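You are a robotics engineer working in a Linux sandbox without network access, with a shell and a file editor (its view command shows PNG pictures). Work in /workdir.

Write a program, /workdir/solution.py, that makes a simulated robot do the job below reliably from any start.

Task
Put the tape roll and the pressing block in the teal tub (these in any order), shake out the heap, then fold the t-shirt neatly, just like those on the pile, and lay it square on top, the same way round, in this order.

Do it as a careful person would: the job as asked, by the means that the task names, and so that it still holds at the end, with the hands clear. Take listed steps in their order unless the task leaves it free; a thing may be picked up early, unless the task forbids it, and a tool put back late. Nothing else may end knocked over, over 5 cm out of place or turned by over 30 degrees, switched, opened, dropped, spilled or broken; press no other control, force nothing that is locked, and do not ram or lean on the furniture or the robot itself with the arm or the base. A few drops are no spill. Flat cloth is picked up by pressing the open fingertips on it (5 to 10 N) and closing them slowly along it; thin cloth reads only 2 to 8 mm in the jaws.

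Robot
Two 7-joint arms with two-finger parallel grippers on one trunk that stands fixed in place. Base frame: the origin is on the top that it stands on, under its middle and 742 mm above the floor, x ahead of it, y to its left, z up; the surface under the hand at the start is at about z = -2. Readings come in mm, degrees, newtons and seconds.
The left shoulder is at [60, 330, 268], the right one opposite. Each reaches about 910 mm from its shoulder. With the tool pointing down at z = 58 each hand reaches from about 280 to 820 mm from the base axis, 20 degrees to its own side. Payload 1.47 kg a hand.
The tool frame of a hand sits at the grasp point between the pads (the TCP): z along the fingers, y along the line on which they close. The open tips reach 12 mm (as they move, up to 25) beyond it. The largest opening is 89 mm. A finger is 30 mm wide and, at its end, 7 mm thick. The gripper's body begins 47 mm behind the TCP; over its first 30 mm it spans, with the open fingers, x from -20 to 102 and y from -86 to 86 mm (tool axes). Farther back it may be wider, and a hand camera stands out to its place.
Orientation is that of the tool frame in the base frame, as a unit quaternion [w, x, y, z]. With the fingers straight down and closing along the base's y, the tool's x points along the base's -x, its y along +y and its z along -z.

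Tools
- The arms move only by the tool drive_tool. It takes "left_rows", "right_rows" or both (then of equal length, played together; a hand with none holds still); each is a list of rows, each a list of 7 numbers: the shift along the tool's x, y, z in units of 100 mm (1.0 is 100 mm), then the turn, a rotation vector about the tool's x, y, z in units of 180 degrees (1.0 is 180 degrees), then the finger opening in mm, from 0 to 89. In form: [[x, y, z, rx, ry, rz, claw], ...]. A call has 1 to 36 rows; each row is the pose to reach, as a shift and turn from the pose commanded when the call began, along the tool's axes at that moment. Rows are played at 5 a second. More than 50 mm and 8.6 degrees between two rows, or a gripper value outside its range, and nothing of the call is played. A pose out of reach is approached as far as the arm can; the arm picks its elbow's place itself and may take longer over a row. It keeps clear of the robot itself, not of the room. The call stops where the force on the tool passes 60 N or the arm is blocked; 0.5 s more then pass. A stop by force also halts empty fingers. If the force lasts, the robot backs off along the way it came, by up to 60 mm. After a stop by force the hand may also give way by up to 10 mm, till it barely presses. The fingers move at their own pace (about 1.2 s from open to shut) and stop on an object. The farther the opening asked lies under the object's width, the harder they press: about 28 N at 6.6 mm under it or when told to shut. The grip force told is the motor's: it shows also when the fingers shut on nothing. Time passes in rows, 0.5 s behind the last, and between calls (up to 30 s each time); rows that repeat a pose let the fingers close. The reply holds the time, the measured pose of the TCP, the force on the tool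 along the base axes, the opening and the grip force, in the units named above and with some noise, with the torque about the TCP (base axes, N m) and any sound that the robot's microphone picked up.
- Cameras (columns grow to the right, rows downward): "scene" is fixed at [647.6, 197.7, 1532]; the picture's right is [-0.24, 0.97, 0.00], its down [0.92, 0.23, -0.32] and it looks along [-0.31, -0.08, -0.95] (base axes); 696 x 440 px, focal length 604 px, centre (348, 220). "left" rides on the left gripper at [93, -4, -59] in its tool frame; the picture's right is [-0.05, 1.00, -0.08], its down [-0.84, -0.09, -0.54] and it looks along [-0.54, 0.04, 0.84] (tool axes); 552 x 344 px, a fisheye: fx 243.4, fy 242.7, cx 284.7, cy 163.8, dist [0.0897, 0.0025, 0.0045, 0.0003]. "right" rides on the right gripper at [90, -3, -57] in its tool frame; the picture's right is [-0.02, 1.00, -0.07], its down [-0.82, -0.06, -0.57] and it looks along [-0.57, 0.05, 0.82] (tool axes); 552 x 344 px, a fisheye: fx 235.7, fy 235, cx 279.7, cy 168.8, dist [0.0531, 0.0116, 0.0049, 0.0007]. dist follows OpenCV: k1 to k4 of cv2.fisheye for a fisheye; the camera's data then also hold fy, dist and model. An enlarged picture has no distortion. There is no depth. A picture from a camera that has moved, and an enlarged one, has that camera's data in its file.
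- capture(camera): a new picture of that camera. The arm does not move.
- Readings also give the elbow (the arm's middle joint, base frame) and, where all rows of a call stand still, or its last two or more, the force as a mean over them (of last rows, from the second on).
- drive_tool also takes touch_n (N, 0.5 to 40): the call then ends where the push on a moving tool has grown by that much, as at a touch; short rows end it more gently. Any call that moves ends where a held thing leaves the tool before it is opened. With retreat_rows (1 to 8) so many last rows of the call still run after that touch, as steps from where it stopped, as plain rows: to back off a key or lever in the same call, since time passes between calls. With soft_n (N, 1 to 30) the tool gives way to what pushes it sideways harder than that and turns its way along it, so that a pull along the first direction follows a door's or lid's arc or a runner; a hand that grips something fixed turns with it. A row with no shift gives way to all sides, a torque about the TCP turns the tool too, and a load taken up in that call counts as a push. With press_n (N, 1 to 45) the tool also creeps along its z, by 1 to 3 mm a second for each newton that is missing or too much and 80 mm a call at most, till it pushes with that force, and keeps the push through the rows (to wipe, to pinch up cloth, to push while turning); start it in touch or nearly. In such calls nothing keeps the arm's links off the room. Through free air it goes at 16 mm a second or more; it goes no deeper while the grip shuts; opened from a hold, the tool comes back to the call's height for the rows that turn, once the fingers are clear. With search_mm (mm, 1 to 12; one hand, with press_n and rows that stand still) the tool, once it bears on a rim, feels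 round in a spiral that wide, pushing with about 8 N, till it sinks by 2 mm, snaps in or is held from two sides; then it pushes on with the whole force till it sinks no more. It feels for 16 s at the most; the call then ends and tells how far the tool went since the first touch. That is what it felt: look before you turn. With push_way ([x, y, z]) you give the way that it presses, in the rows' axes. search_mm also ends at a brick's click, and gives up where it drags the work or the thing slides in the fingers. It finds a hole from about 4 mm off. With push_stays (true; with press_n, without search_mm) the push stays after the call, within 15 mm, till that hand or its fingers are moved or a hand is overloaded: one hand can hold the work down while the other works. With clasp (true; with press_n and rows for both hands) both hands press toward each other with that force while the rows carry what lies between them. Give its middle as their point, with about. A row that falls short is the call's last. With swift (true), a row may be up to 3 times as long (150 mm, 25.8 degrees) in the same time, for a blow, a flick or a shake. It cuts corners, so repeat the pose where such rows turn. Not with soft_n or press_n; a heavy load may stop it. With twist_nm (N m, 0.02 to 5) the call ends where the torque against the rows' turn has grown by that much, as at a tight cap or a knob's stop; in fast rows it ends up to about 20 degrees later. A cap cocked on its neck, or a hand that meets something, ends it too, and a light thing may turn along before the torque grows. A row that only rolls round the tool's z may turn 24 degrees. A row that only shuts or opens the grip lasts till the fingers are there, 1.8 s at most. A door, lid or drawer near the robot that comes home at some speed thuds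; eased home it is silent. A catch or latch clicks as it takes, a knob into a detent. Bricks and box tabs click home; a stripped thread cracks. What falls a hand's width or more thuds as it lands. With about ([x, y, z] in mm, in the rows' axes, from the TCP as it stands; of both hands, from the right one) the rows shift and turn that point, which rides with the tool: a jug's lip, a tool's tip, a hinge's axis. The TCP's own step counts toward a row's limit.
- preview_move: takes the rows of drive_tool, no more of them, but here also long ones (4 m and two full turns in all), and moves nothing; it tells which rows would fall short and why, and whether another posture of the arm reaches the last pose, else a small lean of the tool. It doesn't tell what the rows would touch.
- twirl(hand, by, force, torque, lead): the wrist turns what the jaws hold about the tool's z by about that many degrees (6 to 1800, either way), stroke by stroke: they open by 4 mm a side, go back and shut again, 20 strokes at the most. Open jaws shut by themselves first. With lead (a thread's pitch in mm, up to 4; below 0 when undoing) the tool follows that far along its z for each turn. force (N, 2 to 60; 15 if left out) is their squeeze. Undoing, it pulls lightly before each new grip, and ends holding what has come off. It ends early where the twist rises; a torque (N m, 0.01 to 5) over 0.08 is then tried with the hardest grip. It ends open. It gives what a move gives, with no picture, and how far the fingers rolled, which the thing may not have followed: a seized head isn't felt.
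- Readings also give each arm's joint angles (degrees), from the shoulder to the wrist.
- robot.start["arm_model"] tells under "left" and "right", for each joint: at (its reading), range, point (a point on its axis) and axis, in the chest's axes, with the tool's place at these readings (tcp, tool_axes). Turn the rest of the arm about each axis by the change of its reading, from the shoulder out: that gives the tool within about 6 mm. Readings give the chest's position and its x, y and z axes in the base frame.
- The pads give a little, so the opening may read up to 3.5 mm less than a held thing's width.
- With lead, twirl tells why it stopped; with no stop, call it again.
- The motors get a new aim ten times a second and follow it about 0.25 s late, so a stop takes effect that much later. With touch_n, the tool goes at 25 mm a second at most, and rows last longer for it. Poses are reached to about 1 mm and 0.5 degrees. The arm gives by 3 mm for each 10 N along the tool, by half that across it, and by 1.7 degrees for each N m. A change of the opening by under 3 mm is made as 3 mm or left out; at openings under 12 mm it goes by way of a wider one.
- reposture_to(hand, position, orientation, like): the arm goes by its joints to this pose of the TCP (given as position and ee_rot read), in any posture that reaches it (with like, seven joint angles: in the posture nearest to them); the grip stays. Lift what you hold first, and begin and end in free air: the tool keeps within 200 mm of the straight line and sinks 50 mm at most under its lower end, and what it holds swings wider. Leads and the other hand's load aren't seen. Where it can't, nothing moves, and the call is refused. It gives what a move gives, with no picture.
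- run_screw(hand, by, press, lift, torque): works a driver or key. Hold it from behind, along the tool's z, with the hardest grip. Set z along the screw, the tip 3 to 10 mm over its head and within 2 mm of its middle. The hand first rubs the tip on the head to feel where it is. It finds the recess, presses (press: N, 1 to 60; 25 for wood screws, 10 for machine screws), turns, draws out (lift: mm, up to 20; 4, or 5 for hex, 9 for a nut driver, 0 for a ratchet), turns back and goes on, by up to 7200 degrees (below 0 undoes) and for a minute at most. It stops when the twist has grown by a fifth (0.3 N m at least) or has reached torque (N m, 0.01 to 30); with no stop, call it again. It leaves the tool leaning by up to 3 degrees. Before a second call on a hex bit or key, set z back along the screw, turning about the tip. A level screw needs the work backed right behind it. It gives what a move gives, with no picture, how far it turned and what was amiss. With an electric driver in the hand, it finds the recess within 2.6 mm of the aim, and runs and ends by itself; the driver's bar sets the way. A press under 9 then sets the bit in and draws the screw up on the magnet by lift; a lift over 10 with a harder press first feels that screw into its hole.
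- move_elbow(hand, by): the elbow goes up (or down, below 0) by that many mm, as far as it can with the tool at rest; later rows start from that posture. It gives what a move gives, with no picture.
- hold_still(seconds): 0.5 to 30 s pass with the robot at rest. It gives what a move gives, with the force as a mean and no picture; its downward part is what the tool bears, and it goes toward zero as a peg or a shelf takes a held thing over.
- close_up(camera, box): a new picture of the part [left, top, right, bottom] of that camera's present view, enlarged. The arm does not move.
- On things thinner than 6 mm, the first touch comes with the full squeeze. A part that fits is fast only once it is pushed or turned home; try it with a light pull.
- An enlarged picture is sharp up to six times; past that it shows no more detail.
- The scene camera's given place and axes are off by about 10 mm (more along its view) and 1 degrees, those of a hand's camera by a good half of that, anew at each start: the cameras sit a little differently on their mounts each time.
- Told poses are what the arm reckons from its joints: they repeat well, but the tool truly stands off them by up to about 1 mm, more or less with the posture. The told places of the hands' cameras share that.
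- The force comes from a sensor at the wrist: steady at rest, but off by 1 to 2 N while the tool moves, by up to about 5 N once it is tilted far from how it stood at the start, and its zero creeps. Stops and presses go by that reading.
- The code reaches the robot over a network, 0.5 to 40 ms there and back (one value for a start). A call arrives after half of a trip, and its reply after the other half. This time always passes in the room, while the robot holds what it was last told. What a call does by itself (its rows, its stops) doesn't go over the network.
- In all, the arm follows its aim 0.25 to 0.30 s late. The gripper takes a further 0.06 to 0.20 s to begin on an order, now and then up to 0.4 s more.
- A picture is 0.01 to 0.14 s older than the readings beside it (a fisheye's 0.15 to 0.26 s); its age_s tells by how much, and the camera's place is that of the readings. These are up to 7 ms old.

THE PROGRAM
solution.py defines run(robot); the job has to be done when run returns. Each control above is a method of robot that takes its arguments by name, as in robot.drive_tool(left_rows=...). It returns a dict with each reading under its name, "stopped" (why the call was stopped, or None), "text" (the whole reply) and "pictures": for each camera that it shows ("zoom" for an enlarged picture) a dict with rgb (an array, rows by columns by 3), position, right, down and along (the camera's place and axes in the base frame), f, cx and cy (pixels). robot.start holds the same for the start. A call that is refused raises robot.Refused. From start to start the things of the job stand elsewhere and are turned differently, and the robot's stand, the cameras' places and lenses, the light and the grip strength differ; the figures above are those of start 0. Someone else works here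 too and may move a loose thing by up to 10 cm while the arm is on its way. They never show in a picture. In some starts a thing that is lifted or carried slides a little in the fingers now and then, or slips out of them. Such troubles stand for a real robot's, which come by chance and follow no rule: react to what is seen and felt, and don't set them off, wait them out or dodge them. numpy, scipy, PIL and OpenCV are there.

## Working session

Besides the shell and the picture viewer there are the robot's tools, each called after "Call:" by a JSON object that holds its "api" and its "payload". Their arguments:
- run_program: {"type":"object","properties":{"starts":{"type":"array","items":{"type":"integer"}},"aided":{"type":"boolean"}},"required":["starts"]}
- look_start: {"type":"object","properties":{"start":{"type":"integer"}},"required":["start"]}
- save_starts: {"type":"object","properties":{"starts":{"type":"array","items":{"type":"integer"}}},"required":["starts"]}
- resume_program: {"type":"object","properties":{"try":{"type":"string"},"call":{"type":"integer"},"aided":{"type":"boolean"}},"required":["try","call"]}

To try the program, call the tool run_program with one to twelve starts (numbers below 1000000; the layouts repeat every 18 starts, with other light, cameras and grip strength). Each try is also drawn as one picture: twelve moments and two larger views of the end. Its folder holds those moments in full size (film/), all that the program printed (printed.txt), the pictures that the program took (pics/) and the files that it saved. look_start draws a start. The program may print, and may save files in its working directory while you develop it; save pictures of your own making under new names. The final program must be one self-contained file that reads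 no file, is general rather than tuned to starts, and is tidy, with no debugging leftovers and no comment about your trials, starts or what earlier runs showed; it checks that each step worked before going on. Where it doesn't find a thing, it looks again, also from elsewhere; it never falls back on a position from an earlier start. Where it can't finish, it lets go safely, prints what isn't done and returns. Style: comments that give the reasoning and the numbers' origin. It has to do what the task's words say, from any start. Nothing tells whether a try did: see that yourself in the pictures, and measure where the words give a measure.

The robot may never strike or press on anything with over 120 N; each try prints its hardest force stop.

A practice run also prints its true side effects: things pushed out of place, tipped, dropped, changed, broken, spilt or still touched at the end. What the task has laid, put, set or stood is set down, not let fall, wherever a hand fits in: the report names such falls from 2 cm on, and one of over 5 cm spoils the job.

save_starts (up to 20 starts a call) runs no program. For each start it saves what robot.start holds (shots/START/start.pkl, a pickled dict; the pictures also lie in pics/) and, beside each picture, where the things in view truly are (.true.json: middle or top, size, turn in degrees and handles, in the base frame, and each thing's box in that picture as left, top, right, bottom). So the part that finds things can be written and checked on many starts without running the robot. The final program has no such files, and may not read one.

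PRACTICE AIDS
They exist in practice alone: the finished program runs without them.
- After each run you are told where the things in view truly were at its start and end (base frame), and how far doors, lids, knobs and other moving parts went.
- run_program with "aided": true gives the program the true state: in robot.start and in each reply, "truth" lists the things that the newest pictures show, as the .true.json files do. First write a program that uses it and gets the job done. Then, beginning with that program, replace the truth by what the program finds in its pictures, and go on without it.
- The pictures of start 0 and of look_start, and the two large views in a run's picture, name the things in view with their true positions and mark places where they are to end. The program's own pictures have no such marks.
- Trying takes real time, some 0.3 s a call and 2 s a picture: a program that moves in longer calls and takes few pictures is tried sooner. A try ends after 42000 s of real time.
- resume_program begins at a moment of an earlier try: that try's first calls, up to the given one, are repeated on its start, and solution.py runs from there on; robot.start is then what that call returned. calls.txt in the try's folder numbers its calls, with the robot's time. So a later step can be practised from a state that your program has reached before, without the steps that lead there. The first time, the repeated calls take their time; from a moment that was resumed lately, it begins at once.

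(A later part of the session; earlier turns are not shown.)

```bash
cd /workdir/dev && cat p7*.py p8*.py p9*.py
```

```text
# ---------------------------------------------------------------- shaking out

PATIENCE = 1900.0       # seconds; a round of shaking out, folding and stacking takes about 450


class Opener:
    """Turns the heap into a shirt that lies flat on its front."""

    def __init__(self, bench, handler):
        self.bench, self.mover, self.handler = bench, bench.mover, handler
        sides = (bench.table.to_own(bench.pile.corners(15))[:, 1].min(),
                 bench.table.to_own(bench.tub.corners())[:, 1].max())
        # On the front edge, halfway between the pile's board and the tub.
        self.gap = Frame(bench.table.to_base([0, np.mean(sides)]), bench.table.angle)
        self.gap_width = sides[0] - sides[1]
        self.place = self.choose_place()
        note('gap', self.gap.origin, np.array(sides), 'place', self.place.origin, self.place.angle)  #dev

    def choose_place(self):
        """Where the flat shirt, and the fingers that fold it, have most room."""
        bench, outline, best = self.bench, shirt_outline(), (-np.inf, None)
        body = np.clip(outline, [0, -HEM / 2], [LENGTH, HEM / 2])
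        fingers = [[0, 160], [0, -160], [50, 160], [50, -160], [315, 190], [315, -190]]
        shoulders = np.array([arm.points[0][:2] for arm in self.mover.arms.values()])
        for x, y, angle in product(range(110, 260, 10), range(-120, 60, 10), range(-16, 13, 4)):
            place = Frame([x, y], angle)
            cloth, trunk, spots = (place.to_base(points) for points in (outline, body, fingers))
            room = [5 - bench.table.to_own(cloth)[:, 0].max(), -place.to_own([0, 0])[0] - 115,
                    np.linalg.norm(spots[:, None] - shoulders, axis=2).min() - 155]
            for box, air in ((bench.board, 0), (bench.tub, 15)):
                room += [box.distance(trunk).min() - air, box.distance(spots).min() - air - 10,
                         box.distance(cloth).min() / 2 + 10]
            score = -np.exp(-np.array(room) / 15).sum() - 0.03 * abs(angle)
            if score > best[0]:
                best = (score, place)
        return best[1]

    def pick_up(self, cloth):
        """Pinch what sticks out of the heap most; there it is only a few layers thick."""
        bench, points, choices = self.bench, cloth.points, []
        room = np.minimum.reduce([bench.pile.distance(points) - 55, bench.tub.distance(points) - 45,
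                                  points[:, 0] - 150, -bench.table.to_own(points)[:, 0] - 15])
        scores = np.linalg.norm(points - points.mean(0), axis=1) + 2 * np.minimum(room, 0)
        for rank in range(3):
            spot = cloth.corner(scores)
            choices += [(25 * rank - 0.02 * SIDE[h] * spot[0][1], {h: spot}) for h in HANDS]
            scores = scores - 100 * (np.linalg.norm(points - spot[0], axis=1) < 60)
        self.handler.pinch(choices, HEAP)
        return next(iter(self.handler.yaw))

    def draw_onto_table(self, waypoint, watchers, nearest):
        """Draw the hands in, to x = nearest, and then up, until the shirt's far end lies on the table."""
        for _ in range(7):
            cloth = Cloth(self.bench, [self.bench.look(h) for h in watchers])
            overhang = self.gap.to_own(cloth.points)[:, 0].max() + 20
            if overhang < 0:
                return cloth
            back = np.clip(min(xy[0] for xy, _, _ in waypoint.values()) - nearest, 0, 15 + 1.5 * overhang)
            waypoint = {h: (xy - back * self.gap.axes[0], height + 15 + 1.5 * overhang - back, turn)
                        for h, (xy, height, turn) in waypoint.items()}
            self.handler.carry(waypoint)
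        raise Trouble("the shirt still hangs over the table's edge")

    def take_lowest(self, holder, height):
        """Shake the shirt out from one hand; the other takes what hung lowest.

        Drawn in over the table's edge, the shirt stays taut, with that point at its end.
        """
        bench, handler, picker, side = self.bench, self.handler, OTHER[holder], SIDE[holder]
        handler.yaw[holder] = side * 230
        middle = self.gap.to_base([-200, side * 20])
        handler.carry({holder: ((self.mover.tips(holder)[:2] + middle) / 2, 220, 0)}, {holder: (middle, 520, 0)})
        self.mover.take_posture(holder, self.mover.state[holder])
        handler.shake()
        inner = {holder: (self.gap.to_base([-290, 20 + side * 50]), height, 0)}
        handler.carry({holder: (self.gap.to_base([55, 0]), 420, 0)}, {holder: (self.gap.to_base([45, 0]), 220, 0)},
                      inner)
        self.mover.reach({picker: bench.over(picker, self.gap.to_base([-70, -side * 90]), 200, -side * 260, 55)})
        self.draw_onto_table(inner, [picker], 180)
        # As the holder comes down, the cloth lets it make room for the other hand.
        tips = self.mover.tips(holder)
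        slack = 0.6 * (tips[2] - bench.level - 40)
        refuge = np.array([170, side * 110]) - tips[:2]
        handler.carry({holder: (tips[:2] + unit(refuge) * min(slack, np.linalg.norm(refuge)), 40, 0)})
        cloth, apex = Cloth(bench, [bench.look(picker)]), tips[:2] - 400 * self.gap.axes[0]
        handler.pinch([(0, {picker: cloth.corner(np.linalg.norm(cloth.points - apex, axis=1))})], TAIL)

    def let_go(self, hand, goal):
        del self.handler.yaw[hand]
        self.mover.go({hand: to(grip=55)})
        goal[6] = 55
        self.mover.reach({hand: goal})

    def show_lower_edge(self):
        """Stretch and shake the shirt between both hands, and lay what hangs lowest on the table.

        Returns the cloth that lies there and the stretched span.
        """
        handler, gap = self.handler, self.gap
        handler.yaw = {h: SIDE[h] * 260 for h in HANDS}
        tips = {h: self.mover.tips(h) for h in HANDS}
        # The hands swing round each other, as they may stand one behind the other.
        halfway = Frame((tips["left"] + tips["right"]) / 2,
                        gap.angle + wrap(heading(tips["left"] - tips["right"]) - 90 - gap.angle) / 2)
        span = max(handler.span(), 260)
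        handler.carry(abreast(halfway, 30, 260, span - 20), abreast(gap, -130, 370, span))
        span = handler.stretch()
        handler.shake()
        last = abreast(gap, -240, 160, min(span - 30, 410))
        handler.carry(abreast(gap, 30, 340, span - 20), abreast(gap, 10, 260, span - 20), last, step=40)
        return self.draw_onto_table(last, HANDS, 240), span

    def shake_out(self, cloth):
        """From any heap to a shirt whose hem lies flat at the front.

        Two hand-overs to the lowest point end at a hem corner and the opposite
        sleeve.  Between them the free sleeve hangs lowest, nearer to the hem's
        hand, and once that hand has taken it, the hem hangs level.
        """
        bench, handler, gap = self.bench, self.handler, self.gap
        first = self.pick_up(cloth)
        self.take_lowest(first, 140)
        self.let_go(first, bench.aside(first)[first])
        self.take_lowest(OTHER[first], 250)
        hand = None
        for attempt in range(5):
            cloth, span = self.show_lower_edge()
            if cloth.hem() or attempt == 4:
                break
            ahead, across = gap.to_own(cloth.points).T
            if hand and span < DIAGONAL:    # or one hand would go to and fro between two corners
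                ahead[SIDE[hand] * across > 0] -= 500
            tip = cloth.points[ahead.argmax()]
            hand = "left" if gap.to_own(tip)[1] > 0 else "right"
            note('lowest', tip, gap.to_own(tip))  #dev
            handler.carry(abreast(gap, -270, self.mover.tips(hand)[2] - 70, 280))
            self.let_go(hand, bench.over(hand, tip + [0, SIDE[hand] * 70], 220))
            cloth = Cloth(bench, [bench.look(hand)])
            astray = np.maximum(np.linalg.norm(cloth.points - tip, axis=1) - 90, 0)
            handler.pinch([(0, {hand: cloth.corner(gap.to_own(cloth.points)[:, 0] - astray)})], TAIL)
        near = max(-330, 170 - gap.origin[0])
        handler.carry(abreast(gap, near + 20, 90, 270), abreast(gap, near, 35, min(270, self.gap_width - 90)), step=35)
        handler.release(-gap.axes[0])

    def take_hem(self, hem, frame, path):
        """Pinch both hem corners; returns the waypoints for a path (ahead, height) along a frame."""
        edge, length = hem
        # If the hem lies lengthways, the left hand takes its near end: turn_over counts on that.
        across = edge.axes[1] * np.sign(edge.axes[1] @ towards(self.gap.angle + 125))
        spots = {h: (edge.origin + SIDE[h] * (length / 2 - 16) * across, -edge.axes[0]) for h in HANDS}
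        turn = wrap(frame.angle + 90 - heading(across))
        return self.handler.pinch([(0, spots)], EDGE, lambda held: [abreast(frame, *point, length - 28, turn) for point in path])

    def lay_flat(self, hem):
        """Shake the shirt by its hem and draw it in over the table's edge, which smooths it."""
        edge = -self.bench.table.to_own(self.place.origin)[0] / (self.place.axes[0] @ self.gap.axes[0])
        out = min(edge, LENGTH + 30) + 65
        up, *down = self.take_hem(hem, self.place, [(280, 440), (out, 410), (out, 240), (out - 170, 120),
                                                    (EDGE.bite + 50, 60), (EDGE.bite, 8)])
        self.handler.carry(up)
        self.handler.shake()
        self.handler.carry(*down, step=38)
        self.handler.release(-self.place.axes[0], EDGE.bite)

    def turn_over(self, hem):
        """Lay the hem lengthways, so that the hands can swap corners: that turns the shirt over."""
        across = Frame(self.gap.to_base([-190, 0]), self.gap.angle - 90)
        end = max(-130, 70 - self.gap_width / 2)
        self.handler.carry(*self.take_hem(hem, across, [(30, 440), (end + 210, 400), (end + 150, 130),
                                                        (end + 50, 35), (end, 8)]), step=38)
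        self.handler.release(-across.axes[0], EDGE.bite)

    def open_out(self):
        """Look and act until the shirt lies face down at its place; returns its frame."""
        by_hem = 4      # steps by the hem since the last shaking out; so the heap is shaken first
        for _ in range(14):
            if self.mover.reading["time"] > PATIENCE:
                break
            try:
                cloth = self.bench.search(lambda views, *_: Cloth.seen(self.bench, views), "shirt", enlarged=True)
                hem, spread = cloth.hem(), cloth.spread()
                note('STAGE', by_hem, hem and (hem[0].origin.round(), round(hem[0].angle), round(hem[1])), bool(spread), cloth.shows_print)  #dev
                placed = spread and abs(wrap(spread.angle - self.place.angle)) < 15 \
                    and np.linalg.norm(spread.origin - self.place.origin) < 45
                by_hem += 1
                if placed and not cloth.shows_print:
                    return spread
                if hem is None or by_hem > 4:
                    by_hem = 0
                    self.shake_out(cloth)
                elif placed:
                    self.turn_over(hem)
                else:
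                    self.lay_flat(hem)
            except MISHAPS as trouble:
                print("Trying again to open out the shirt:", trouble)
                note('TROUBLE', trouble)  #dev
                self.put_down()
        raise Trouble("the shirt does not come to lie flat")

    def put_down(self):
        """Lower whatever cloth is still held onto the middle of the table, and let go."""
        handler, mover = self.handler, self.mover
        holding = [h for h in HANDS if mover.state[h][6] == 0 and mover.width(h) >= 1]
        handler.yaw = {h: mover.state[h][3] for h in holding[:1]}
        idle = [h for h in HANDS if h not in handler.yaw]
        mover.go({**{h: to(grip=min(mover.width(h) + 25, OPEN)) for h in idle}, "rows": 3})
        mover.go_home(idle)
        for hand in list(handler.yaw):
            mover.travel(self.bench.aside(OTHER[hand]))
            middle = self.gap.to_base([-200, 0])
            handler.yaw[hand] = mover.nearest_yaw(hand, middle, handler.yaw[hand])
            handler.carry({hand: (middle, 480, 0)}, {hand: (middle, 70, 0)})
            handler.release(self.gap.axes[0])


# ---------------------------------------------------------------- folding and stacking

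# A fold's path as (way across, height), in radii: flatter than a half circle, so it doesn't pull.
ARC = ((0.6, 0.45), (0.0, 0.8), (-0.6, 0.5), (-1.0, 0.0))
SHOULDER = Pleat(40, 8, 3)      # deep enough to catch the turned-in side too
PACKET = Pleat(50, 18, 4)       # both halves, even if one ends a little short
STACKED = Pleat(40, 30, base=PILE_HEIGHT)
SHOULDER_END = LENGTH - 7       # the strip's length beside the collar
FOLDED = 20.0                   # the thickness of each shirt on the pile
BEND = 24.0                     # the cloth that the thick fold across takes up
NEAT_MM, STICKING_MM = 25.0, 15.0       # the task's measures
PLAIN_COLLAR = 0.28                     # see find_collar


class Folder:
    """Folds the sides onto the back and the collar onto the hem, and stacks the packet."""

    def __init__(self, bench, handler):
        self.bench, self.mover, self.handler = bench, bench.mover, handler

    def fold_side(self, cloth, frame, sign, heights):
        """Turn in one side, by the hem corner and the sleeve, and let go of them at these heights."""
        line = self.bench.pile.size[1] / 2
        outward, own = sign * frame.axes[1], frame.to_own(cloth.points) * [1, sign]
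        corner = frame.to_base([22, np.median(cloth.extent(frame, 1, sign, [14, 22, 30]))])
        sleeve, choices = own[own[:, 0] > 240], []
        # If the tub or the pile is too near the cloth's edge, a pinch farther in does as well.
        for inward, low, hand in product(range(0, 90, 12), (0, 15), HANDS):
            reach = sleeve[:, 1].max() - 3 - inward
            middle = np.median(sleeve[np.abs(sleeve[:, 1] - reach + EDGE.bite / 2) < 5, 0])
            choices.append((inward + 4 * low, {hand: (corner - low * outward, outward),
                                               OTHER[hand]: (frame.to_base([middle, sign * reach]), outward)}))

        def route(held):
            waypoints = [{} for _ in ARC]
            for hand, (along, out) in zip(held, frame.to_own(list(held.values())) * [1, sign]):
                for waypoint, (across, up) in zip(waypoints, ARC):
                    waypoint[hand] = (frame.to_base([along, sign * (line + across * (out - line))]),
                                      max(15 + up * (out - line), heights[int(along > 200)]), 0)
            return waypoints

        self.handler.carry(*self.handler.pinch(choices, EDGE, route), step=25)
        self.handler.release(-outward, EDGE.bite, VAR['side_rise'])

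    def fold_sides(self, frame):
        """Make a strip as wide as the pile; returns its frame."""
        before = Cloth(self.bench, self.bench.overview())
        self.fold_side(before, frame, 1, (15, 24))
        cloth = Cloth(self.bench, self.bench.overview())
        frame, _ = cloth.squared(frame, cloth.side(frame, -1, 40, 210) - before.side(frame, -1, 40, 210))
        edge = cloth.extent(frame, 1, 1, [40, 200, 360])
        note('STAGE first', edge)  #dev
        if np.abs(edge - self.bench.pile.size[1] / 2).max() > 1.5 * NEAT_MM:
            raise Trouble("the first side has not folded in")
        # The second sleeve is let go higher, or the fingers would drag the shirt by the first.
        self.fold_side(cloth, frame, -1, (17, 36))
        return frame

    def see_strip(self, frame):
        """The strip's cloth, frame and width."""
        cloth = Cloth(self.bench, self.bench.overview(), 8)
        left, right = (cloth.side(frame, sign, 30, 330) for sign in (1, -1))
        frame, length = cloth.squared(frame, (left + right) / 2)
        widths = (left - right)[0] + (left - right)[1] * np.array([30, 330])
        note('STAGE strip', frame.origin, frame.angle, length, widths, left[2], right[2])  #dev
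        if max(*np.abs(widths - self.bench.pile.size[1]), left[2], right[2]) > 1.5 * NEAT_MM:
            raise Trouble("the sides have not folded to a strip")
        return cloth, frame, widths.mean()

    def fold_across(self, frame):
        """Take the shoulders over to the hem; returns the packet's heading."""
        cloth, frame, width = self.see_strip(frame)
        places = np.array([1, -1]) * (width / 2 - 17)
        overhang = self.bench.table.to_own(frame.to_base([[LENGTH, place] for place in places]))[:, 0].max()
        if overhang > 8:    # shoulders that droop over the table's edge can't be pinched
            self.handler.slide(frame, Frame(frame.to_base([-overhang - 15, 0]), frame.angle),
                               [[(LENGTH - overhang - 30, place) for place in places]])
            cloth, frame, _ = self.see_strip(frame)
        ends = cloth.extent(frame, 0, 1, places)
        rucked = max(SHOULDER_END - ends.mean(), 0) if overhang > 8 else 0
        note('ends', ends, overhang, rucked)  #dev
        line = (ends.mean() + rucked - BEND) / 2
        # First the strip is drawn away from the robot, where two hands have room side by side.
        ahead = Frame(frame.to_base([np.clip(250 - frame.origin[0], 0, 200), 0]), frame.angle)

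        def route(held):
            radii = {h: frame.to_own(xy)[0] + rucked - line for h, xy in held.items()}
            return [{h: (ahead.to_base([line + across * radii[h], place]), max(20 + up * radii[h], VAR['cross_end']), 0)
                     for h, place in zip(HANDS, places)} for across, up in ((0.98, 0.1), *ARC)]

        spots = {h: (frame.to_base(spot), frame.axes[0]) for h, spot in zip(HANDS, zip(ends, places))}
        self.handler.carry(*self.handler.pinch([(0, spots)], SHOULDER, route), step=25)
        self.handler.release(-frame.axes[0], VAR['cross_sweep'], VAR['cross_rise'])
        return frame.angle

    def see_packet(self, angle):
        """The packet, with its first axis from the collar to the fold (about at this angle), and its flaws."""
        bench, views = self.bench, self.bench.overview()
        cloth = Cloth(bench, views, 15)
        box = box_round(cloth.points, 0)
        frame = Frame(box.origin, angle + wrap(box.angle - angle, 90))
        left, right = (cloth.side(frame, sign, -70, 70) for sign in (1, -1))
        frame, length = cloth.squared(frame, (left + right) / 2)
        packet = Box(frame.to_base([length / 2, 0]), frame.angle, (length, (left - right)[0]), 0)
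        size = np.ptp(packet.to_own(cloth.points), axis=0)
        neck, plain = find_collar(views, packet, bench.level + FOLDED)
        note('STAGE packet', frame.origin, frame.angle, size, packet.distance(cloth.points).max(), neck, round(plain, 2) * 100, packet.size[::-1])  #dev
        # A fifth of each measure is kept in hand, for the pictures' error and for the stacking.
        return packet, faults({
            "its size differs from the pile's": np.abs(size - bench.pile.size).max() > 0.8 * NEAT_MM,
            "something sticks out": packet.distance(cloth.points).max() > STICKING_MM,
            "the collar does not lie flat": plain < PLAIN_COLLAR,
            "the collar is off the middle": abs(neck[1]) > 0.8 * NEAT_MM})

    def carrying(self, packet):
        """The pinch that lifts the packet by its open end and lays it on the pile, fold first."""
        pile, (length, width) = self.bench.pile, packet.size
        corners = [(packet.to_base([-length / 2, sign * (width / 2 - 22)]), -packet.axes[0]) for sign in (1, -1)]
        choices = [(0, dict(zip(HANDS, pair))) for pair in (corners, corners[::-1])
                   if unit(pair[0][0] - pair[1][0])[1] > -0.65]

        def route(held):
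            own = {h: packet.to_own(xy) for h, xy in held.items()}
            hanging = length / 2 - np.mean([along for along, _ in own.values()])
            lift = [{h: (packet.to_base(own[h] + [hanging * ahead, 0]), height, 0) for h in HANDS}
                    for ahead, height in ((0.25, 0.6 * hanging), (0.7, hanging + PILE_HEIGHT + 45))]
            return lift + [{h: (pile.to_base(own[h] + [hanging * ahead, 0]),
                                PILE_HEIGHT + 14 + hanging * up, wrap(pile.angle - packet.angle)) for h in HANDS}
                           for ahead, up in ((1.05, 1.2), (1.05, 1), (0.65, 0.8), (0.32, 0.5), (0.1, 0.2), (0, 0))]

        return choices, PACKET, route, (0, 10, 20)

    def handy_place(self, packet):
        """Where the packet is best picked up: two arms side by side can't turn it by any angle."""
        ahead = min(360, self.bench.table.origin[0] - 150) - packet.origin[0]
        turns = np.linspace(0, wrap(self.bench.pile.angle - packet.angle), 6)
        places = [(50 + abs(turn) / 5, Box(packet.origin + [ahead, 0], packet.angle + turn, packet.size, 0))
                  for turn in turns]
        best = (np.inf, packet)
        for cost, place in [(0, packet), *places]:
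            plan = cost < best[0] and self.handler.plan(*self.carrying(place))
            if plan and plan[0] + cost < best[0]:
                best = (plan[0] + cost, place)
        return best[1]

    def stack(self, packet):
        pile = self.bench.see_pile()
        for _ in range(3):
            place = self.handy_place(packet)
            if place is packet:
                break
            note('plan swivel', place.angle - packet.angle, place.origin - packet.origin)  #dev
            skew = 60 * np.clip((place.angle + packet.angle) / 80, -1, 1)      # keeps the hands side by side
            self.handler.slide(packet, place, [[(along, 66), (-along, -66)] for along in (skew, 60, -60)])
            packet, _ = self.see_packet(place.angle)
            if self.handler.plan(*self.carrying(packet)):
                break
        way = self.handler.pinch(*self.carrying(packet))
        self.handler.carry(*way[:3], step=25)
        self.handler.carry(*way[3:], step=20)
        self.handler.release(-pile.axes[0], VAR['packet_sweep'], 8)

    def thickness(self, views):
        """How much has been added to the pile, over its middle."""
        top = self.bench.level + PILE_HEIGHT
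        return relief(views, grid(self.bench.pile, (-60, 60), (-55, 55), 1.0), top + np.arange(-10, 70, 2.0)) - top

    def stack_flaws(self):
        """What is wrong with the shirt on the pile."""
        bench, pile = self.bench, self.bench.pile
        views, top = bench.look_at_pile(), bench.level + PILE_HEIGHT
        plane = grid(pile, (-180, 180), (-170, 170), 2)
        parts = blobs(opened(redness(views, plane, top + 0.6 * FOLDED) > CLOTH_RED, 1))
        beyond, thickness = pile.distance(plane[parts[0]]).max(), self.thickness(views)
        neck, plain = find_collar(views, pile, top + FOLDED)
        note('STAGE stacked', beyond, neck, round(plain, 2) * 100, np.isfinite(thickness).mean() * 100, np.nanpercentile(thickness, [50, 90]))  #dev
        return faults({
            "it is not on the pile": (thickness < FOLDED / 3).mean() > 0.5,
            "it is lumpy": (thickness > FOLDED + NEAT_MM).mean() > 0.2,
            "it reaches over the pile's edge": beyond > 0.9 * NEAT_MM,
            "the collar does not lie flat": plain < PLAIN_COLLAR,
            "the collar is not over the others": np.abs(neck + [pile.size[0] / 2 - 5, 0]).max() > NEAT_MM})

    def take_back(self):
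        """If the shirt lies on the pile, pinch its upper layers and lift it off."""
        bench, pile = self.bench, self.bench.pile
        if Cloth.seen(bench, bench.overview()) is None \
                and (self.thickness(bench.look_at_pile()) < FOLDED / 3).mean() < 0.3:
            choices = [(0, {"left": (pile.origin + STACKED.bite / 2 * way, way)}) for way in pile.axes]
            self.handler.carry(*self.handler.pinch(choices, STACKED, lambda held: [{"left": (held["left"], 400, 0)}]))


def faults(tests):
    return "; ".join(what for what, failed in tests.items() if failed)


# ---------------------------------------------------------------- the job

ROUNDS = 4


def do_shirt(bench):
    """Shake out, fold and stack, and begin again as long as the result isn't neat."""
    bench.see_pile()
    handler = Handler(bench)
    opener, folder = Opener(bench, handler), Folder(bench, handler)
    for left in reversed(range(ROUNDS)):
        frame = opener.open_out()
        # With no time for another round, a packet with flaws is better stacked than undone.
        last = not left or bench.mover.reading["time"] > PATIENCE - 550
        try:
            packet, flaws = folder.see_packet(folder.fold_across(folder.fold_sides(frame)))
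            if last or not flaws:
                folder.stack(packet)
                flaws = folder.stack_flaws()
        except MISHAPS as trouble:
            flaws = str(trouble)
            opener.put_down()
        if not flaws:
            return
        note('TROUBLE', flaws)  #dev
        if last:
            raise Trouble(flaws)
        print("Folding the shirt again:", flaws)
        folder.take_back()
        opener.put_down()


def run(robot):
    bench = Bench(robot)
    undone = ["tape roll and block into the tub", "shirt shaken out, folded neatly and stacked"]
    try:
        bench.get_ready()
        Stower(bench).stow_both()
        undone.pop(0)
        do_shirt(bench)
        print("Done.")
    except MISHAPS as trouble:
        print(f"Not done: {'; '.join(undone)} ({trouble})")
    try:
        bench.mover.travel(bench.lookouts()[0])
    except Trouble as trouble:
        print("The hands could not be drawn back:", trouble)
```

```bash
cd /workdir/dev && cat off.py v14.py drag.py brief.sh mk.sh t_mock.py mock.py ed.py; ls /workdir /workdir/runs 2>/dev/null | head -60
```

```text
import pickle,glob,os,time,sys
from geo import tile
for _f in sorted(glob.glob('/workdir/dev/p[0-9]_*.py')): exec(compile(open(_f).read(),_f,'exec'))
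def note(*a): pass
def snap(*a): pass
def load(run):
    D=pickle.load(open(glob.glob(f'/workdir/runs/{run}/log.pkl')[0],'rb'))
    for p in D['pics']: p['pic']['rgb']=cv2.imdecode(p['pic']['rgb'],1)
    return D
def top(v,z=0,x0=50,x1=650,y0=-500,y1=500,res=2.):
    X,Y=np.meshgrid(np.arange(x1,x0,-res),np.arange(y1,y0,-res),indexing='ij')
    return np.nan_to_num(v.sample(v.rgb,np.stack([X,Y,X*0+z],-1))).astype(np.uint8)
f=lambda v,d=0:str(np.round(v,d).tolist() if d else np.round(v).astype(int).tolist()).replace(' ','')
def fake_bench(D,k):
    L=pickle.load(open('/workdir/dev/layouts.pkl','rb')); k%=18
    b=Bench.__new__(Bench); b.mover=type('M',(),{})(); b.set_table(Frame(L[k][0],L[k][1])); T=L[k][2]; b.level=-3
    t=T['teal tub']; b.tub=Box(t['top'],wrap(t['yaw']+90,180),np.array(t['size'][::-1])+10,41)
    t=T['folded orange t-shirt']; c=np.array(t['corners']); b.pile=Box(t['centre'],{1:79,5:-73,10:-15}.get(k,heading(c[2]-c[3])-90),(222,192),46)
    return b
def vw(b,p): return View(p['pic']).balance(at_height(grid(b.table,(-600,-10),(-450,450),8),b.level))
def draw(im,pts,col,x1=650,y1=500,res=2.,closed=False):
    P=np.stack([(y1-np.asarray(pts)[...,1])/res,(x1-np.asarray(pts)[...,0])/res],-1).round().astype(np.int32); cv2.polylines(im,[P],closed,col,1)
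import re
def notes(run,key): return [l for l in open(f'/workdir/runs/{run}/log.txt') if l.startswith('*') and key in l]
def nums(l): return [float(x) for x in re.findall(r'-?\d+\.?\d*',l)]
def pic_at(D,n): return [p for p in D['pics'] if p['n']<=n][-1]
def label(im,t):
    im=np.ascontiguousarray(im); cv2.putText(im,str(t),(3,13),0,0.45,(255,255,0),1); return im
def both(D,n,z=0,x0=60,x1=620,y0=-270,y1=270,res=2.):
    P=[p for p in D['pics'] if p['n']<=n][-2:]; a,b=[top(View(p['pic']),z,x0,x1,y0,y1,res) for p in P]
    return np.where((a.sum(-1)>0)[...,None],a,b)
def mounts(run):
    v=np.array(nums(notes(run,'calib')[0])[-12:]).reshape(2,6)*[4,4,5,.01,.01,.01]; return dict(zip(HANDS,v))
def heat(h,lo,hi):
    im=cv2.applyColorMap(np.clip((np.nan_to_num(h)-lo)/(hi-lo)*255,0,255).astype(np.uint8),cv2.COLORMAP_JET)[...,::-1].copy(); im[np.isnan(h)]=0; return im
def real_bench(run):
    b=Bench.__new__(Bench); b.mover=type('M',(),{})(); e=nums(notes(run,' edge ')[0]); b.set_table(Frame(e[1:3],e[3])); b.level=nums(notes(run,'level')[0])[1]
    t=nums([l for l in notes(run,' tub [')][-1]); b.tub=Box(t[1:3],t[3],t[4:6],41); p=nums(notes(run,' pile [')[0]); b.pile=Box(p[1:3],p[3],p[4:6],46); b.mounts=mounts(run)
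    b.board=Box(b.pile.origin,b.pile.angle,b.pile.size+2*BOARD_RIM,0)
    return b
def views_at(b,D,n):
    P=[p for p in D['pics'] if p['n']<=n][-2:]; wood=at_height(grid(b.table,(-600,-10),(-450,450),8),b.level); out=[]
    for p in P:
        first=[q for q in D['pics'] if q['cam']==p['cam'] and q['pic']['rgb'].shape==p['pic']['rgb'].shape][0]
        out.append(View(p['pic']).correct(b.mounts[p['cam']]).balance(wood,View(first['pic']).balance(wood).wood))
    return out,P[-1]['things'].get('orange t-shirt')
def stage(run,k,D=None,i=0):
    st=notes(run,'STAGE'); L=[l for l in st if 'True False' in l][-1:] if k=='flat' else notes(run,'STAGE '+k)
    if len(L)<=i: return None
    D=D or load(run); b=real_bench(run); V,t=views_at(b,D,int(nums(L[i])[0])); return b,V,t,nums(L[i])
def runs_of(pat): return [os.path.basename(r) for r in sorted(glob.glob(f'/workdir/runs/{pat}_start*')) if os.path.exists(r+'/log.pkl')]
def sheet(ims,n,fn='/tmp/a.png'):
    ims=list(ims); ims+=[ims[0]*0]*(-len(ims)%n); cv2.imwrite(fn,np.vstack([np.hstack(ims[i:i+n]) for i in range(0,len(ims),n)])[...,::-1])
def shot(v,plane,z): return np.ascontiguousarray(np.nan_to_num(v.sample(v.rgb,at_height(plane,z))).astype(np.uint8))
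from off import *
def rows(run):
    D=load(run); out=[]; cur={}
    for l in notes(run,'STAGE'):
        n=int(nums(l)[0])
        if 'True False' in l:
            if len(cur)>1: out.append(cur)
            cur={'flat':n}
        for k in ('first','strip','packet','stacked'):
            if 'STAGE '+k in l and (k not in cur or k=='strip'): cur[k]=n
    if len(cur)>1: out.append(cur)
    R=[]
    for cur in out:
        ims=[label(both(D,cur[k],5,60,620,y0,y1,2.) if k in cur else np.zeros((280,(y1-y0)//2,3),np.uint8),run.split('start')[1]+' '+k) for k,y0,y1 in (('flat',-290,250),('first',-290,170),('strip',-230,130))]
        if 'packet' in cur:
            n=nums([l for l in notes(run,'STAGE packet') if nums(l)[0]==cur['packet']][0]); ims.append(shot(View([p for p in D['pics'] if p['n']<=n[0]][-2]['pic']),grid(Frame(n[1:3],n[3]),(-40,240),(-125,125),1.)[::-1,::-1],20))
        else: ims.append(np.zeros((280,250,3),np.uint8))
        if 'stacked' in cur:
            p=nums([l for l in notes(run,' pile [') if nums(l)[0]<cur['stacked']][-1]); im=shot(View(pic_at(D,cur['stacked'])['pic']).correct(mounts(run)['left']),grid(Frame(p[1:3],p[3]),(-140,140),(-125,125),1.)[::-1,::-1],60)
            cv2.rectangle(im,(125-92,140-110),(125+92,140+110),(255,255,255),1); ims.append(im)
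        else: ims.append(np.zeros((280,250,3),np.uint8))
        R.append(np.hstack(ims))
    return R
if __name__=='__main__':
    R=[r for run in runs_of(sys.argv[1]) if len(sys.argv)<3 or run.split('start')[1] in sys.argv[2:] for r in rows(run)]
    for i in range(0,len(R),5): cv2.imwrite(f'/tmp/{"abcde"[i//5]}.png',np.vstack(R[i:i+5])[...,::-1])
    print(len(R))
from off import *
for run in runs_of(sys.argv[1]):
    L=open(f'/workdir/runs/{run}/log.txt').read().split('\n'); I=[i for i,l in enumerate(L) if 'STAGE' in l and 'True False' in l]
    for i0 in I:
        out=[]; last=None
        for l in L[i0+1:]:
            if l.startswith('*'):
                if 'STAGE stacked' in l or re.search(r'STAGE \d',l): break
                if 'STAGE' in l: out.append('|')
                continue
            m=re.search(r' T (\S+) (\S+) \S+ \S+ n(\S+) o\S+ h(\d+)',l)
            if not m: continue
            hem=(np.array(nums(m[1]))+nums(m[2]))[:2]/2; n=np.array(nums(m[3]))[:2]; k=l.split()[2]
            if last is not None and k in('drive<carry','drive<release','drive<slide'):
                F=[x.split(',')[2] for x in re.findall(r'\]F(\S+)',l)]
                out.append(f"{k[6]} n{f(n-last[1])}"+(f" F{','.join(F)}" if k[6]=='c' else f" hem{f(hem-last[0])}" if out.count('|')>1 else ''))
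            last=hem,n
        if out: print(run[-2:],' '.join(out))
#!/bin/bash
for r in /workdir/runs/$1_start*; do echo "== ${r##*start} $(grep -m1 ' var ' $r/log.txt | grep -o "$2[^,}]*")"; grep '^\*' $r/log.txt | grep -E 'STAGE [a-z]|TROUBLE|swivel|ends ' | sed -E 's/^\* //; s/STAGE //; s/, /,/g; s/\.[0-9]+//g' | cut -c1-110 | tr '\n' ';'; echo; done
#!/bin/bash
cd /workdir/dev; ./build.sh ${E:-e10.py}; (timeout 560 python3 t_mock.py $1 > /tmp/o1 2>&1 & timeout 560 python3 t_mock.py $2 >/tmp/o2 2>&1; wait); cat /tmp/o1 /tmp/o2 | cut -c1-400
import mock
from mock import *
import traceback
RealCloth=Cloth
def poly_cloth(b,P):
    own=(b.table.to_own(P)-[-570,-560])/2; m=np.zeros(b.plane.shape[:2],np.uint8); cv2.fillPoly(m,[own[:,::-1].round().astype(np.int32)],1)
    b.cloth=lambda *a:m>0
    return RealCloth(b,None)
def circle(c,r): return c+r*towards(np.arange(0,360,20)).T
def rect(F,x0,x1,w): return F.to_base([[x0,w/2],[x1,w/2],[x1,-w/2],[x0,-w/2]])
ONLY=os.environ.get('ONLY')
for k in map(int,sys.argv[1:]):
    t0=time.time(); NOTES.clear(); b=bench(k); hd=Handler(b); op=Opener(b,hd); fo=Folder(b,hd); rng=np.random.default_rng(k); Q=[]
    mock.Cloth=lambda *a:poly_cloth(b,Q.pop(0))
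    G,P,O=op.gap,op.place,shirt_outline()
    def step(name,fn):
        if ONLY and name not in ONLY: return
        try: b.overview(); fn()
        except Trouble as e:
            print('  TROUBLE',name,(NOTES[-1] if 'NOWAY' in NOTES[-1] else str(e)).replace(' too close at','').replace(', ',',').replace('(','').replace(')','').replace('array','').replace('.','').replace('  ',' '),*[f.name for f in traceback.extract_tb(e.__traceback__)][3:])
            if os.environ.get('OPT'): print(*[n.replace('array','').replace('.','').replace(' ','') for n in NOTES if n.startswith('option')][:],sep='\n')
            try: op.put_down()
            except Trouble as e: print('  PUT DOWN',e)
    Q[:]=[circle(G.to_base([-150,0])+rng.normal(0,20,2),50),circle(G.to_base([-110,0])+rng.normal(0,10,2),50)]+[circle(G.to_base([-100,80*(-1)**k]),50)]*2+[rect(G,-250,-40,312)]
    hd.stretch0=hd.stretch
    step('shake',lambda:op.shake_out(poly_cloth(b,circle(b.table.to_base([-260,-50]),110))))
    step('flat',lambda:op.lay_flat(poly_cloth(b,G.to_base([[-40,156],[-40,-156],[-200,-156],[-300,0],[-200,156]])).hem()))
    step('over',lambda:op.turn_over(poly_cloth(b,P.to_base(O)).hem()))
    A=Frame(G.to_base([-190,0]),G.angle-90); e=max(-130,70-op.gap_width/2)-26
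    step('again',lambda:op.lay_flat((Frame(A.to_base([e,0]),A.angle),312)))
    Q[:]=[P.to_base(O),P.to_base(np.minimum(O,[999,88])),P.to_base(np.clip(O,[0,-88],[999,88]))]
    step('sides',lambda:fo.fold_sides(P))
    over=b.table.to_own(P.to_base([[430,75],[430,-75]]))[:,0].max()
    Q[:]=[P.to_base(np.clip(O,[0,-92],[999,92])),P.to_base(np.clip(O,[0,-92],[415-over,92]))]
    step('cross',lambda:fo.fold_across(P))
    P=Frame(P.to_base([np.clip(232-P.origin[0],0,130),0]),P.angle); b.pile=Box(b.pile.origin,float(os.environ.get('H',b.pile.angle)),b.pile.size,46)
    W=float(os.environ.get('W',178)); sl=hd.slide; G2=[]
    hd.slide=lambda a,g,p:(G2.append(g),sl(a,g,p)); fo.see_packet=lambda a:(b.overview(),(G2[-1],''))[1]
    step('stack',lambda:fo.stack(Box(P.to_base([105,0]),P.angle,(210,W),0)))
    mock.Cloth.seen=lambda *a:None; fo.thickness=lambda v:np.array([30.])
    step('back',lambda:(fo.take_back(),op.put_down()))
    ob=[n for n in NOTES if n.startswith('obj')]
    print(k,f'cpu {time.time()-t0:.0f} t {b.robot.t:.0f} cloth {b.robot.tc:.0f}',op.place.origin,P.angle,len(ob),' '.join(n[5:].split(' [')[0].replace("'left': ",'').replace("'right': ",'').replace(' ','') for n in NOTES if n.startswith('plan')),flush=True)
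"""Kinematic mock: rows are played on the arm model; perception is stubbed by the test."""
import os,pickle,sys,time,numpy as np
src=open('/workdir/solution.py').read().split('# ---- development only')[0]
exec(compile(src,'solution.py','exec'))
NOTES=[]
def note(*a): NOTES.append(' '.join(str(np.round(x,0).tolist()) if isinstance(x,(np.ndarray,float)) else str(x) for x in a))
def snap(*a): pass
L=pickle.load(open('/workdir/dev/layouts.pkl','rb'))
class Robot:
    class Refused(Exception): pass
    def __init__(s,k):
        s.start=dict(L[k][3]); s.things=dict(L[k][2]); s.t=0; s.tc=0; s.span=490; s.rep=0
        s.arms={h:Arm(s.start['arm_model'][h],np.array(s.start['chest position'])) for h in HANDS}
        s.q={h:np.radians(s.start[h+'_joint angles']) for h in HANDS}; s.w={h:89 for h in HANDS}
    def read(s,stopped=None):
        r={'stopped':stopped,'time':s.t}
        for h in HANDS:
            p,R,_,_=s.arms[h].forward(s.q[h])
            r.update({h+'_position':p,h+'_ee_rot':np.roll(Rotation.from_matrix(R).as_quat(),1),h+'_joint angles':np.degrees(s.q[h]),h+'_gripper_width':max(s.w[h],4),h+'_contact_force':[0,0,0],h+'_grasp_force':28})
        if os.environ.get('V'):
            f=sys._getframe(2); st=[]
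            while f and len(st)<3: st.append(f.f_code.co_name); f=f.f_back
            print('<'.join(st[1:])[:24].ljust(24),*[str(r[h+'_position'].round().astype(int).tolist()+r[h+'_joint angles'].round().astype(int).tolist()[:6]).replace(' ','') for h in HANDS])
        return r
    def move_elbow(s,hand,by): s.q[hand]=s.arms[hand].posture(s.mover.state[hand]); return s.read()
    def capture(s,**k): pass
    def reposture_to(s,hand,like,**k): s.q[hand]=np.radians(like); s.rep+=1; return s.read()
    def drive_tool(s,**k):
        hs=[h for h in HANDS if h+'_rows' in k]; P={h:s.arms[h].forward(s.q[h])[:2] for h in hs}; assert hs
        n=len(k[hs[0]+'_rows']); s.t+=0.5+0.2*n; s.tc+=(0.5+0.2*n)*(min(s.w.values())==0)
        for i in range(n):
            for h in hs:
                r=np.array(k[h+'_rows'][i]); p=P[h][0]+P[h][1]@r[:3]*100; R=Rotation.from_matrix(P[h][1])*Rotation.from_rotvec(r[3:6]*np.pi)
                fz=R.apply([0,0,1.]); st=np.r_[p,0,unit(fz[:2])*np.degrees(np.arccos(np.clip(-fz[2],-1,1))),0]; st[3]-=(tool_rotation(st).inv()*R).as_rotvec(degrees=True)[2]
                s.q[h]=s.arms[h].follow(s.q[h],st); s.w[h]=r[6]
            if 'touch_n' in k and i==min(3,n-1): return s.read('as was asked')
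        return s.read()
def bench(k):
    r=Robot(k); b=Bench.__new__(Bench); b.robot=r; T=L[k][2]
    r.mover=b.mover=Mover(r); b.set_table(Frame([620,0],0)); b.level=-3
    t=T['teal tub']; b.tub=Box(t['top'],wrap(t['yaw']+90,180),np.array(t['size'][::-1])+10,41)
    t=T.get('folded orange t-shirt') or {'centre':[400,260],'corners':[[0,0],[0,0],[0,1],[0,0]]}; c=np.array(t['corners']); b.pile=Box(t['centre'],{1:79,5:-73,10:-15}.get(k,heading(c[2]-c[3])-90),(214,184),46)
    b.look=lambda *a,**k:None
    first=b.lookouts()[0]; b.mover.go({'right':first['right']})
    for h in HANDS[::-1]: b.mover.take_posture(h,first[h])
    b.set_table(Frame(L[k][0],L[k][1])); b.top=b.pile; b.pile=Box(b.top.to_base([-3,-3]),b.top.angle,(222,192),46); globals()['measure_pile']=lambda *a:b.pile; b.see_pile()
    return b
def sub(fn,a,b,n=1):
    s=open(fn).read(); assert s.count(a)>=1,(fn,a); assert n!=1 or s.count(a)==1,('many',fn,a); open(fn,'w').write(s.replace(a,b))
def between(fn,a,b,new):
    s=open(fn).read(); i=s.index(a); j=s.index(b,i+1) if b else len(s); open(fn,'w').write(s[:i]+new+s[j:])
def cut(fn,a,b,new):
    s=open(fn).read(); i=s.index(a); j=s.index(b,i); open(fn,'w').write(s[:i]+new+s[j:])
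/workdir:
__pycache__
dev
pics
runs
shots
solution.py
start0

/workdir/runs:
002_start0
003_start0
004_start0
005_start1
005_start3
005_start8
006_start2
007_start2
008_start0
008_start1
008_start10
008_start14
008_start17
008_start2
008_start3
008_start4
008_start5
008_start6
008_start7
008_start8
009_start10
009_start2
009_start6
009_start9
010_start18
010_start19
010_start20
010_start21
010_start22
010_start23
010_start24
010_start25
010_start26
010_start27
010_start28
010_start29
012_start18
012_start19
012_start37
012_start43
012_start46
012_start47
012_start55
012_start73
013_start18
013_start20
013_start21
013_start22
013_start24
013_start25
```

```bash
cd /workdir/dev && ./brief.sh 017 cross_rise | cut -c1-1500
```

```text
== 36 cross_rise': 16
#211 first [91,91,89];#213 TROUBLE the arms have no room to take the cloth there;#349 first [90,91,88];#362 strip [103,3] -10 441 [190,184] 1 2;#362 ends [427,423] 4 0;#375 packet [217,-14] -12 [222,199] 9 [-101,-15] 64 [196,213];
== 37 cross_rise': 5
#179 first [93,89,85];#192 strip [142,12] -14 435 [190,184] 1 3;#192 ends [420,421] -13 0;#205 packet [214,-7] -15 [223,195] 10 [-118,1] 68 [190,212];#212 plan swivel 18 [43,0];#224 packet [253,-40] 2 [219,194] 9 [-117,-1] 68 [191,210];#236 stacked 8 [-105,-4] 54 100 [26,34];#236 TROUBLE FORCED;
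== 38 cross_rise': 5
#224 first [91,99,99];#237 strip [107,-13] 9 414 [182,185] 3 5;#249 strip [105,-15] 10 386 [194,185] 9 7;#249 ends [363,372] 37 54;#262 packet [211,4] 10 [223,201] 7 [-87,-12] 37 [190,215];#281 stacked 46 [-104,-15] 57 97 [18,34];#281 TROUBLE it reaches over the pile's edge;
== 40 cross_rise': 5

== 41 cross_rise': 5
#177 first [95,91,87];#190 strip [114,-4] -18 433 [188,181] 1 1;#190 ends [421,420] -30 0;#203 packet [203,-40] -17 [225,193] 4 [-112,5] 76 [188,220];#225 stacked 69 [-109,12] 60 100 [22,28];#225 TROUBLE it reaches over the pile's edge;#325 first [92,90,87];#338 strip [113,-11] -17 435 [189,185] 1 2;#338 ends [419,417] -31 0;#351 packet [212,-33] -19 [221,194] 7 [-113,-10] 55 [190,213];
== 42 cross_rise': 16
#240 first [95,90,88];#253 strip [170,5] -14 435 [187,176] 2 3;#253 ends [421,417] -1 0;#266 packet [224,2] -17 [210,211] 8 [-106,-15] 60 [196,206];#266 TROUBLE its size differs from the pile's;
== 44 cross_rise': 5
#186 first [95,93,88];#199 strip [151,-10] -8 433 [195,184] 1 1;#199 ends [418,419] -22 0;#212 packet [212,-20] -7 [223,197] 9 [-112,-3] 55 [194,214];#231 stacked 7 [-99,-12] 58 100 [32,38];#231 TROUBLE FORCED;
== 45 cross_rise': 5
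#253 first [83,88,89];#266 strip [120,-2] 3 434 [170,172] 2 1;#266 ends [421,430] -11 0;#279 packet [222,10] 0 [213,179] 6 [-105,-22] 66 [174,206];#279 TROUBLE the collar is off the middle;
== 46 cross_rise': 16
#179 first [87,90,90];#192 strip [111,-13] -13 408 [169,176] 2 4;#204 strip [96,-1] -14 417 [176,178] 5 3;#204 ends [408,401] 49 18;#217 packet [222,-37] -14 [207,185] 5 [-102,17] 49 [178,202];#236 stacked 7 [-111,14] 69 99 [26,36];#236 TROUBLE FORCED;
== 48 cross_rise': 16
#209 first [95,90,84];#222 strip [147,-1] -0 433 [188,174] 1 1;#222 ends [420,420] -16 0;#235 packet [228,-7] -0 [212,192] 11 [-105,5] 33 [187,200];#254 stacked 47 [-130,-3] 23 91 [22,26];#254 TROUBLE it reaches over the pile's edge; the collar does not lie flat; the collar is not over the others;
== 49 cross_rise': 16
#178 first [94,90,94];#191 strip [146,-8] -0 433 [193,183] 3 2;#191 ends [418,411] -16 0;#204 packet [233,-7] -0 [213,196] 20 [-124,20] 35 [194,193];#204 TROUBLE something sticks out;#313 first [92,92,93];#326 strip [147,-7] 0 434 [187,181] 2 1;#326 ends [420,415] -16 0;#339 packet [233,-12] 0 [206,193] 12 [-113,30] 42 [187,194];#339 TROUBLE the collar is off the middle;
== 50 cross_rise': 16
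#224 first [98,99,84];#237 strip [109,-2] -4 407 [195,178] 5 2;#249 strip [109,-1] -4 406 [198,179] 5 2;#249 ends [401,397] 38 23;#262 packet [202,-17] -2 [233,196] 7 [-111,-14] 62 [189,226];#281 stacked 78 [-106,-18] 47 100 [22,34];#281 TROUBLE it reaches over the pile's edge;#377 TROUBLE the arms have no room to take the cloth there;#382 TROUBLE the arms have no room to take the cloth there;#387 TROUBLE the arms have no room to take the cloth there;
```

```bash
cd /workdir/dev && python3 v14.py 017 && python3 drag.py 017
```

```text
14
36 c n[0,0] F0,1 r n[0,0] |
36 c n[0,1] F0,1 r n[0,0] | c n[-2,-1] F0,0 r n[0,0] | c n[-231,42] F1,1 r n[-55,0] hem[-2,0] |
37 c n[-1,0] F0,-1 r n[0,0] | c n[-1,0] F0,-1 r n[0,0] | c n[-257,66] F1,0 r n[-53,18] hem[0,0] | s n[0,-1] hem[0,0] s n[36,-34] hem[38,-25] s n[-1,1] hem[0,0] | c n[142,431] F0,-1 c n[-31,-169] F1,0 r n[-4,-24] hem[-2,0]
38 c n[0,-1] F0,0 r n[0,0] | c n[0,0] F0,0 r n[0,0] | s n[0,0] hem[0,0] s n[-36,-6] hem[-2,-1] s n[1,2] hem[0,0] | c n[-180,-33] F1,1 r n[-59,-7] hem[0,1] | c n[165,352] F0,0 c n[-172,-26] F0,0 r n[-15,-1] hem[-1,-2]
41 c n[1,0] F0,0 r n[-1,0] | c n[-2,-1] F0,0 r n[0,0] | c n[-227,72] F1,1 r n[-58,22] hem[0,0] | c n[197,182] F0,0 c n[-55,161] F0,0 r n[-8,21] hem[0,0]
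41 c n[0,1] F1,0 r n[0,0] | c n[-1,0] F0,0 r n[0,0] | c n[-220,71] F1,0 r n[-63,23] hem[0,0] |
42 c n[0,0] F0,0 r n[0,0] | c n[0,0] F0,0 r n[0,0] | c n[-289,71] F1,1 r n[-45,8] hem[0,0] |
44 c n[0,0] F0,0 r n[0,0] | c n[0,-1] F0,0 r n[0,0] | c n[-270,36] F1,1 r n[-61,9] hem[-1,0] | c n[247,344] F0,-1 c n[-156,-62] F1,0 r n[-29,-19] hem[-7,-6]
45 c n[-1,1] F0,1 r n[0,0] | c n[0,1] F0,0 r n[0,0] | c n[-251,-13] F0,0 r n[-52,-3] hem[0,-1] |
46 c n[2,0] F1,0 r n[0,0] | c n[0,-2] F1,0 r n[0,0] | s n[0,0] hem[0,0] s n[-26,-5] hem[-15,9] s n[2,0] hem[0,0] | c n[-202,53] F1,1 r n[-42,12] hem[-2,-1] | c n[141,220] F0,0 c n[-157,32] F1,1 r n[-51,7] hem[-7,-4]
46 c n[1,2] F0,0
48 c n[0,-1] F0,0 r n[0,0] | c n[-1,-1] F0,0 r n[0,0] | c n[-272,1] F0,1 r n[-42,9] hem[0,0] | c n[161,367] F0,0 c n[-140,-66] F0,0 r n[-15,-9] hem[-18,-16]
49 c n[0,0] F1,0 r n[0,0] | c n[0,-1] F0,0 r n[0,0] | c n[-263,5] F1,0 r n[-13,2] hem[-2,0] |
49 c n[0,0] F0,0 r n[0,0] | c n[-1,0] F0,0 r n[0,0] | c n[-268,-2] F1,1 r n[-11,0] hem[0,0] |
50 c n[-1,-1] F0,0 r n[0,0] | c n[1,-2] F0,0 r n[0,0] | s n[0,0] hem[0,0] s n[-9,-1] hem[0,0] s n[2,1] hem[0,0] | c n[-212,15] F0,0 r n[-75,0] hem[0,-1] | c n[190,323] F-1,0 c n[-178,-49] F0,0 r n[-20,-9] hem[0,0]
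```

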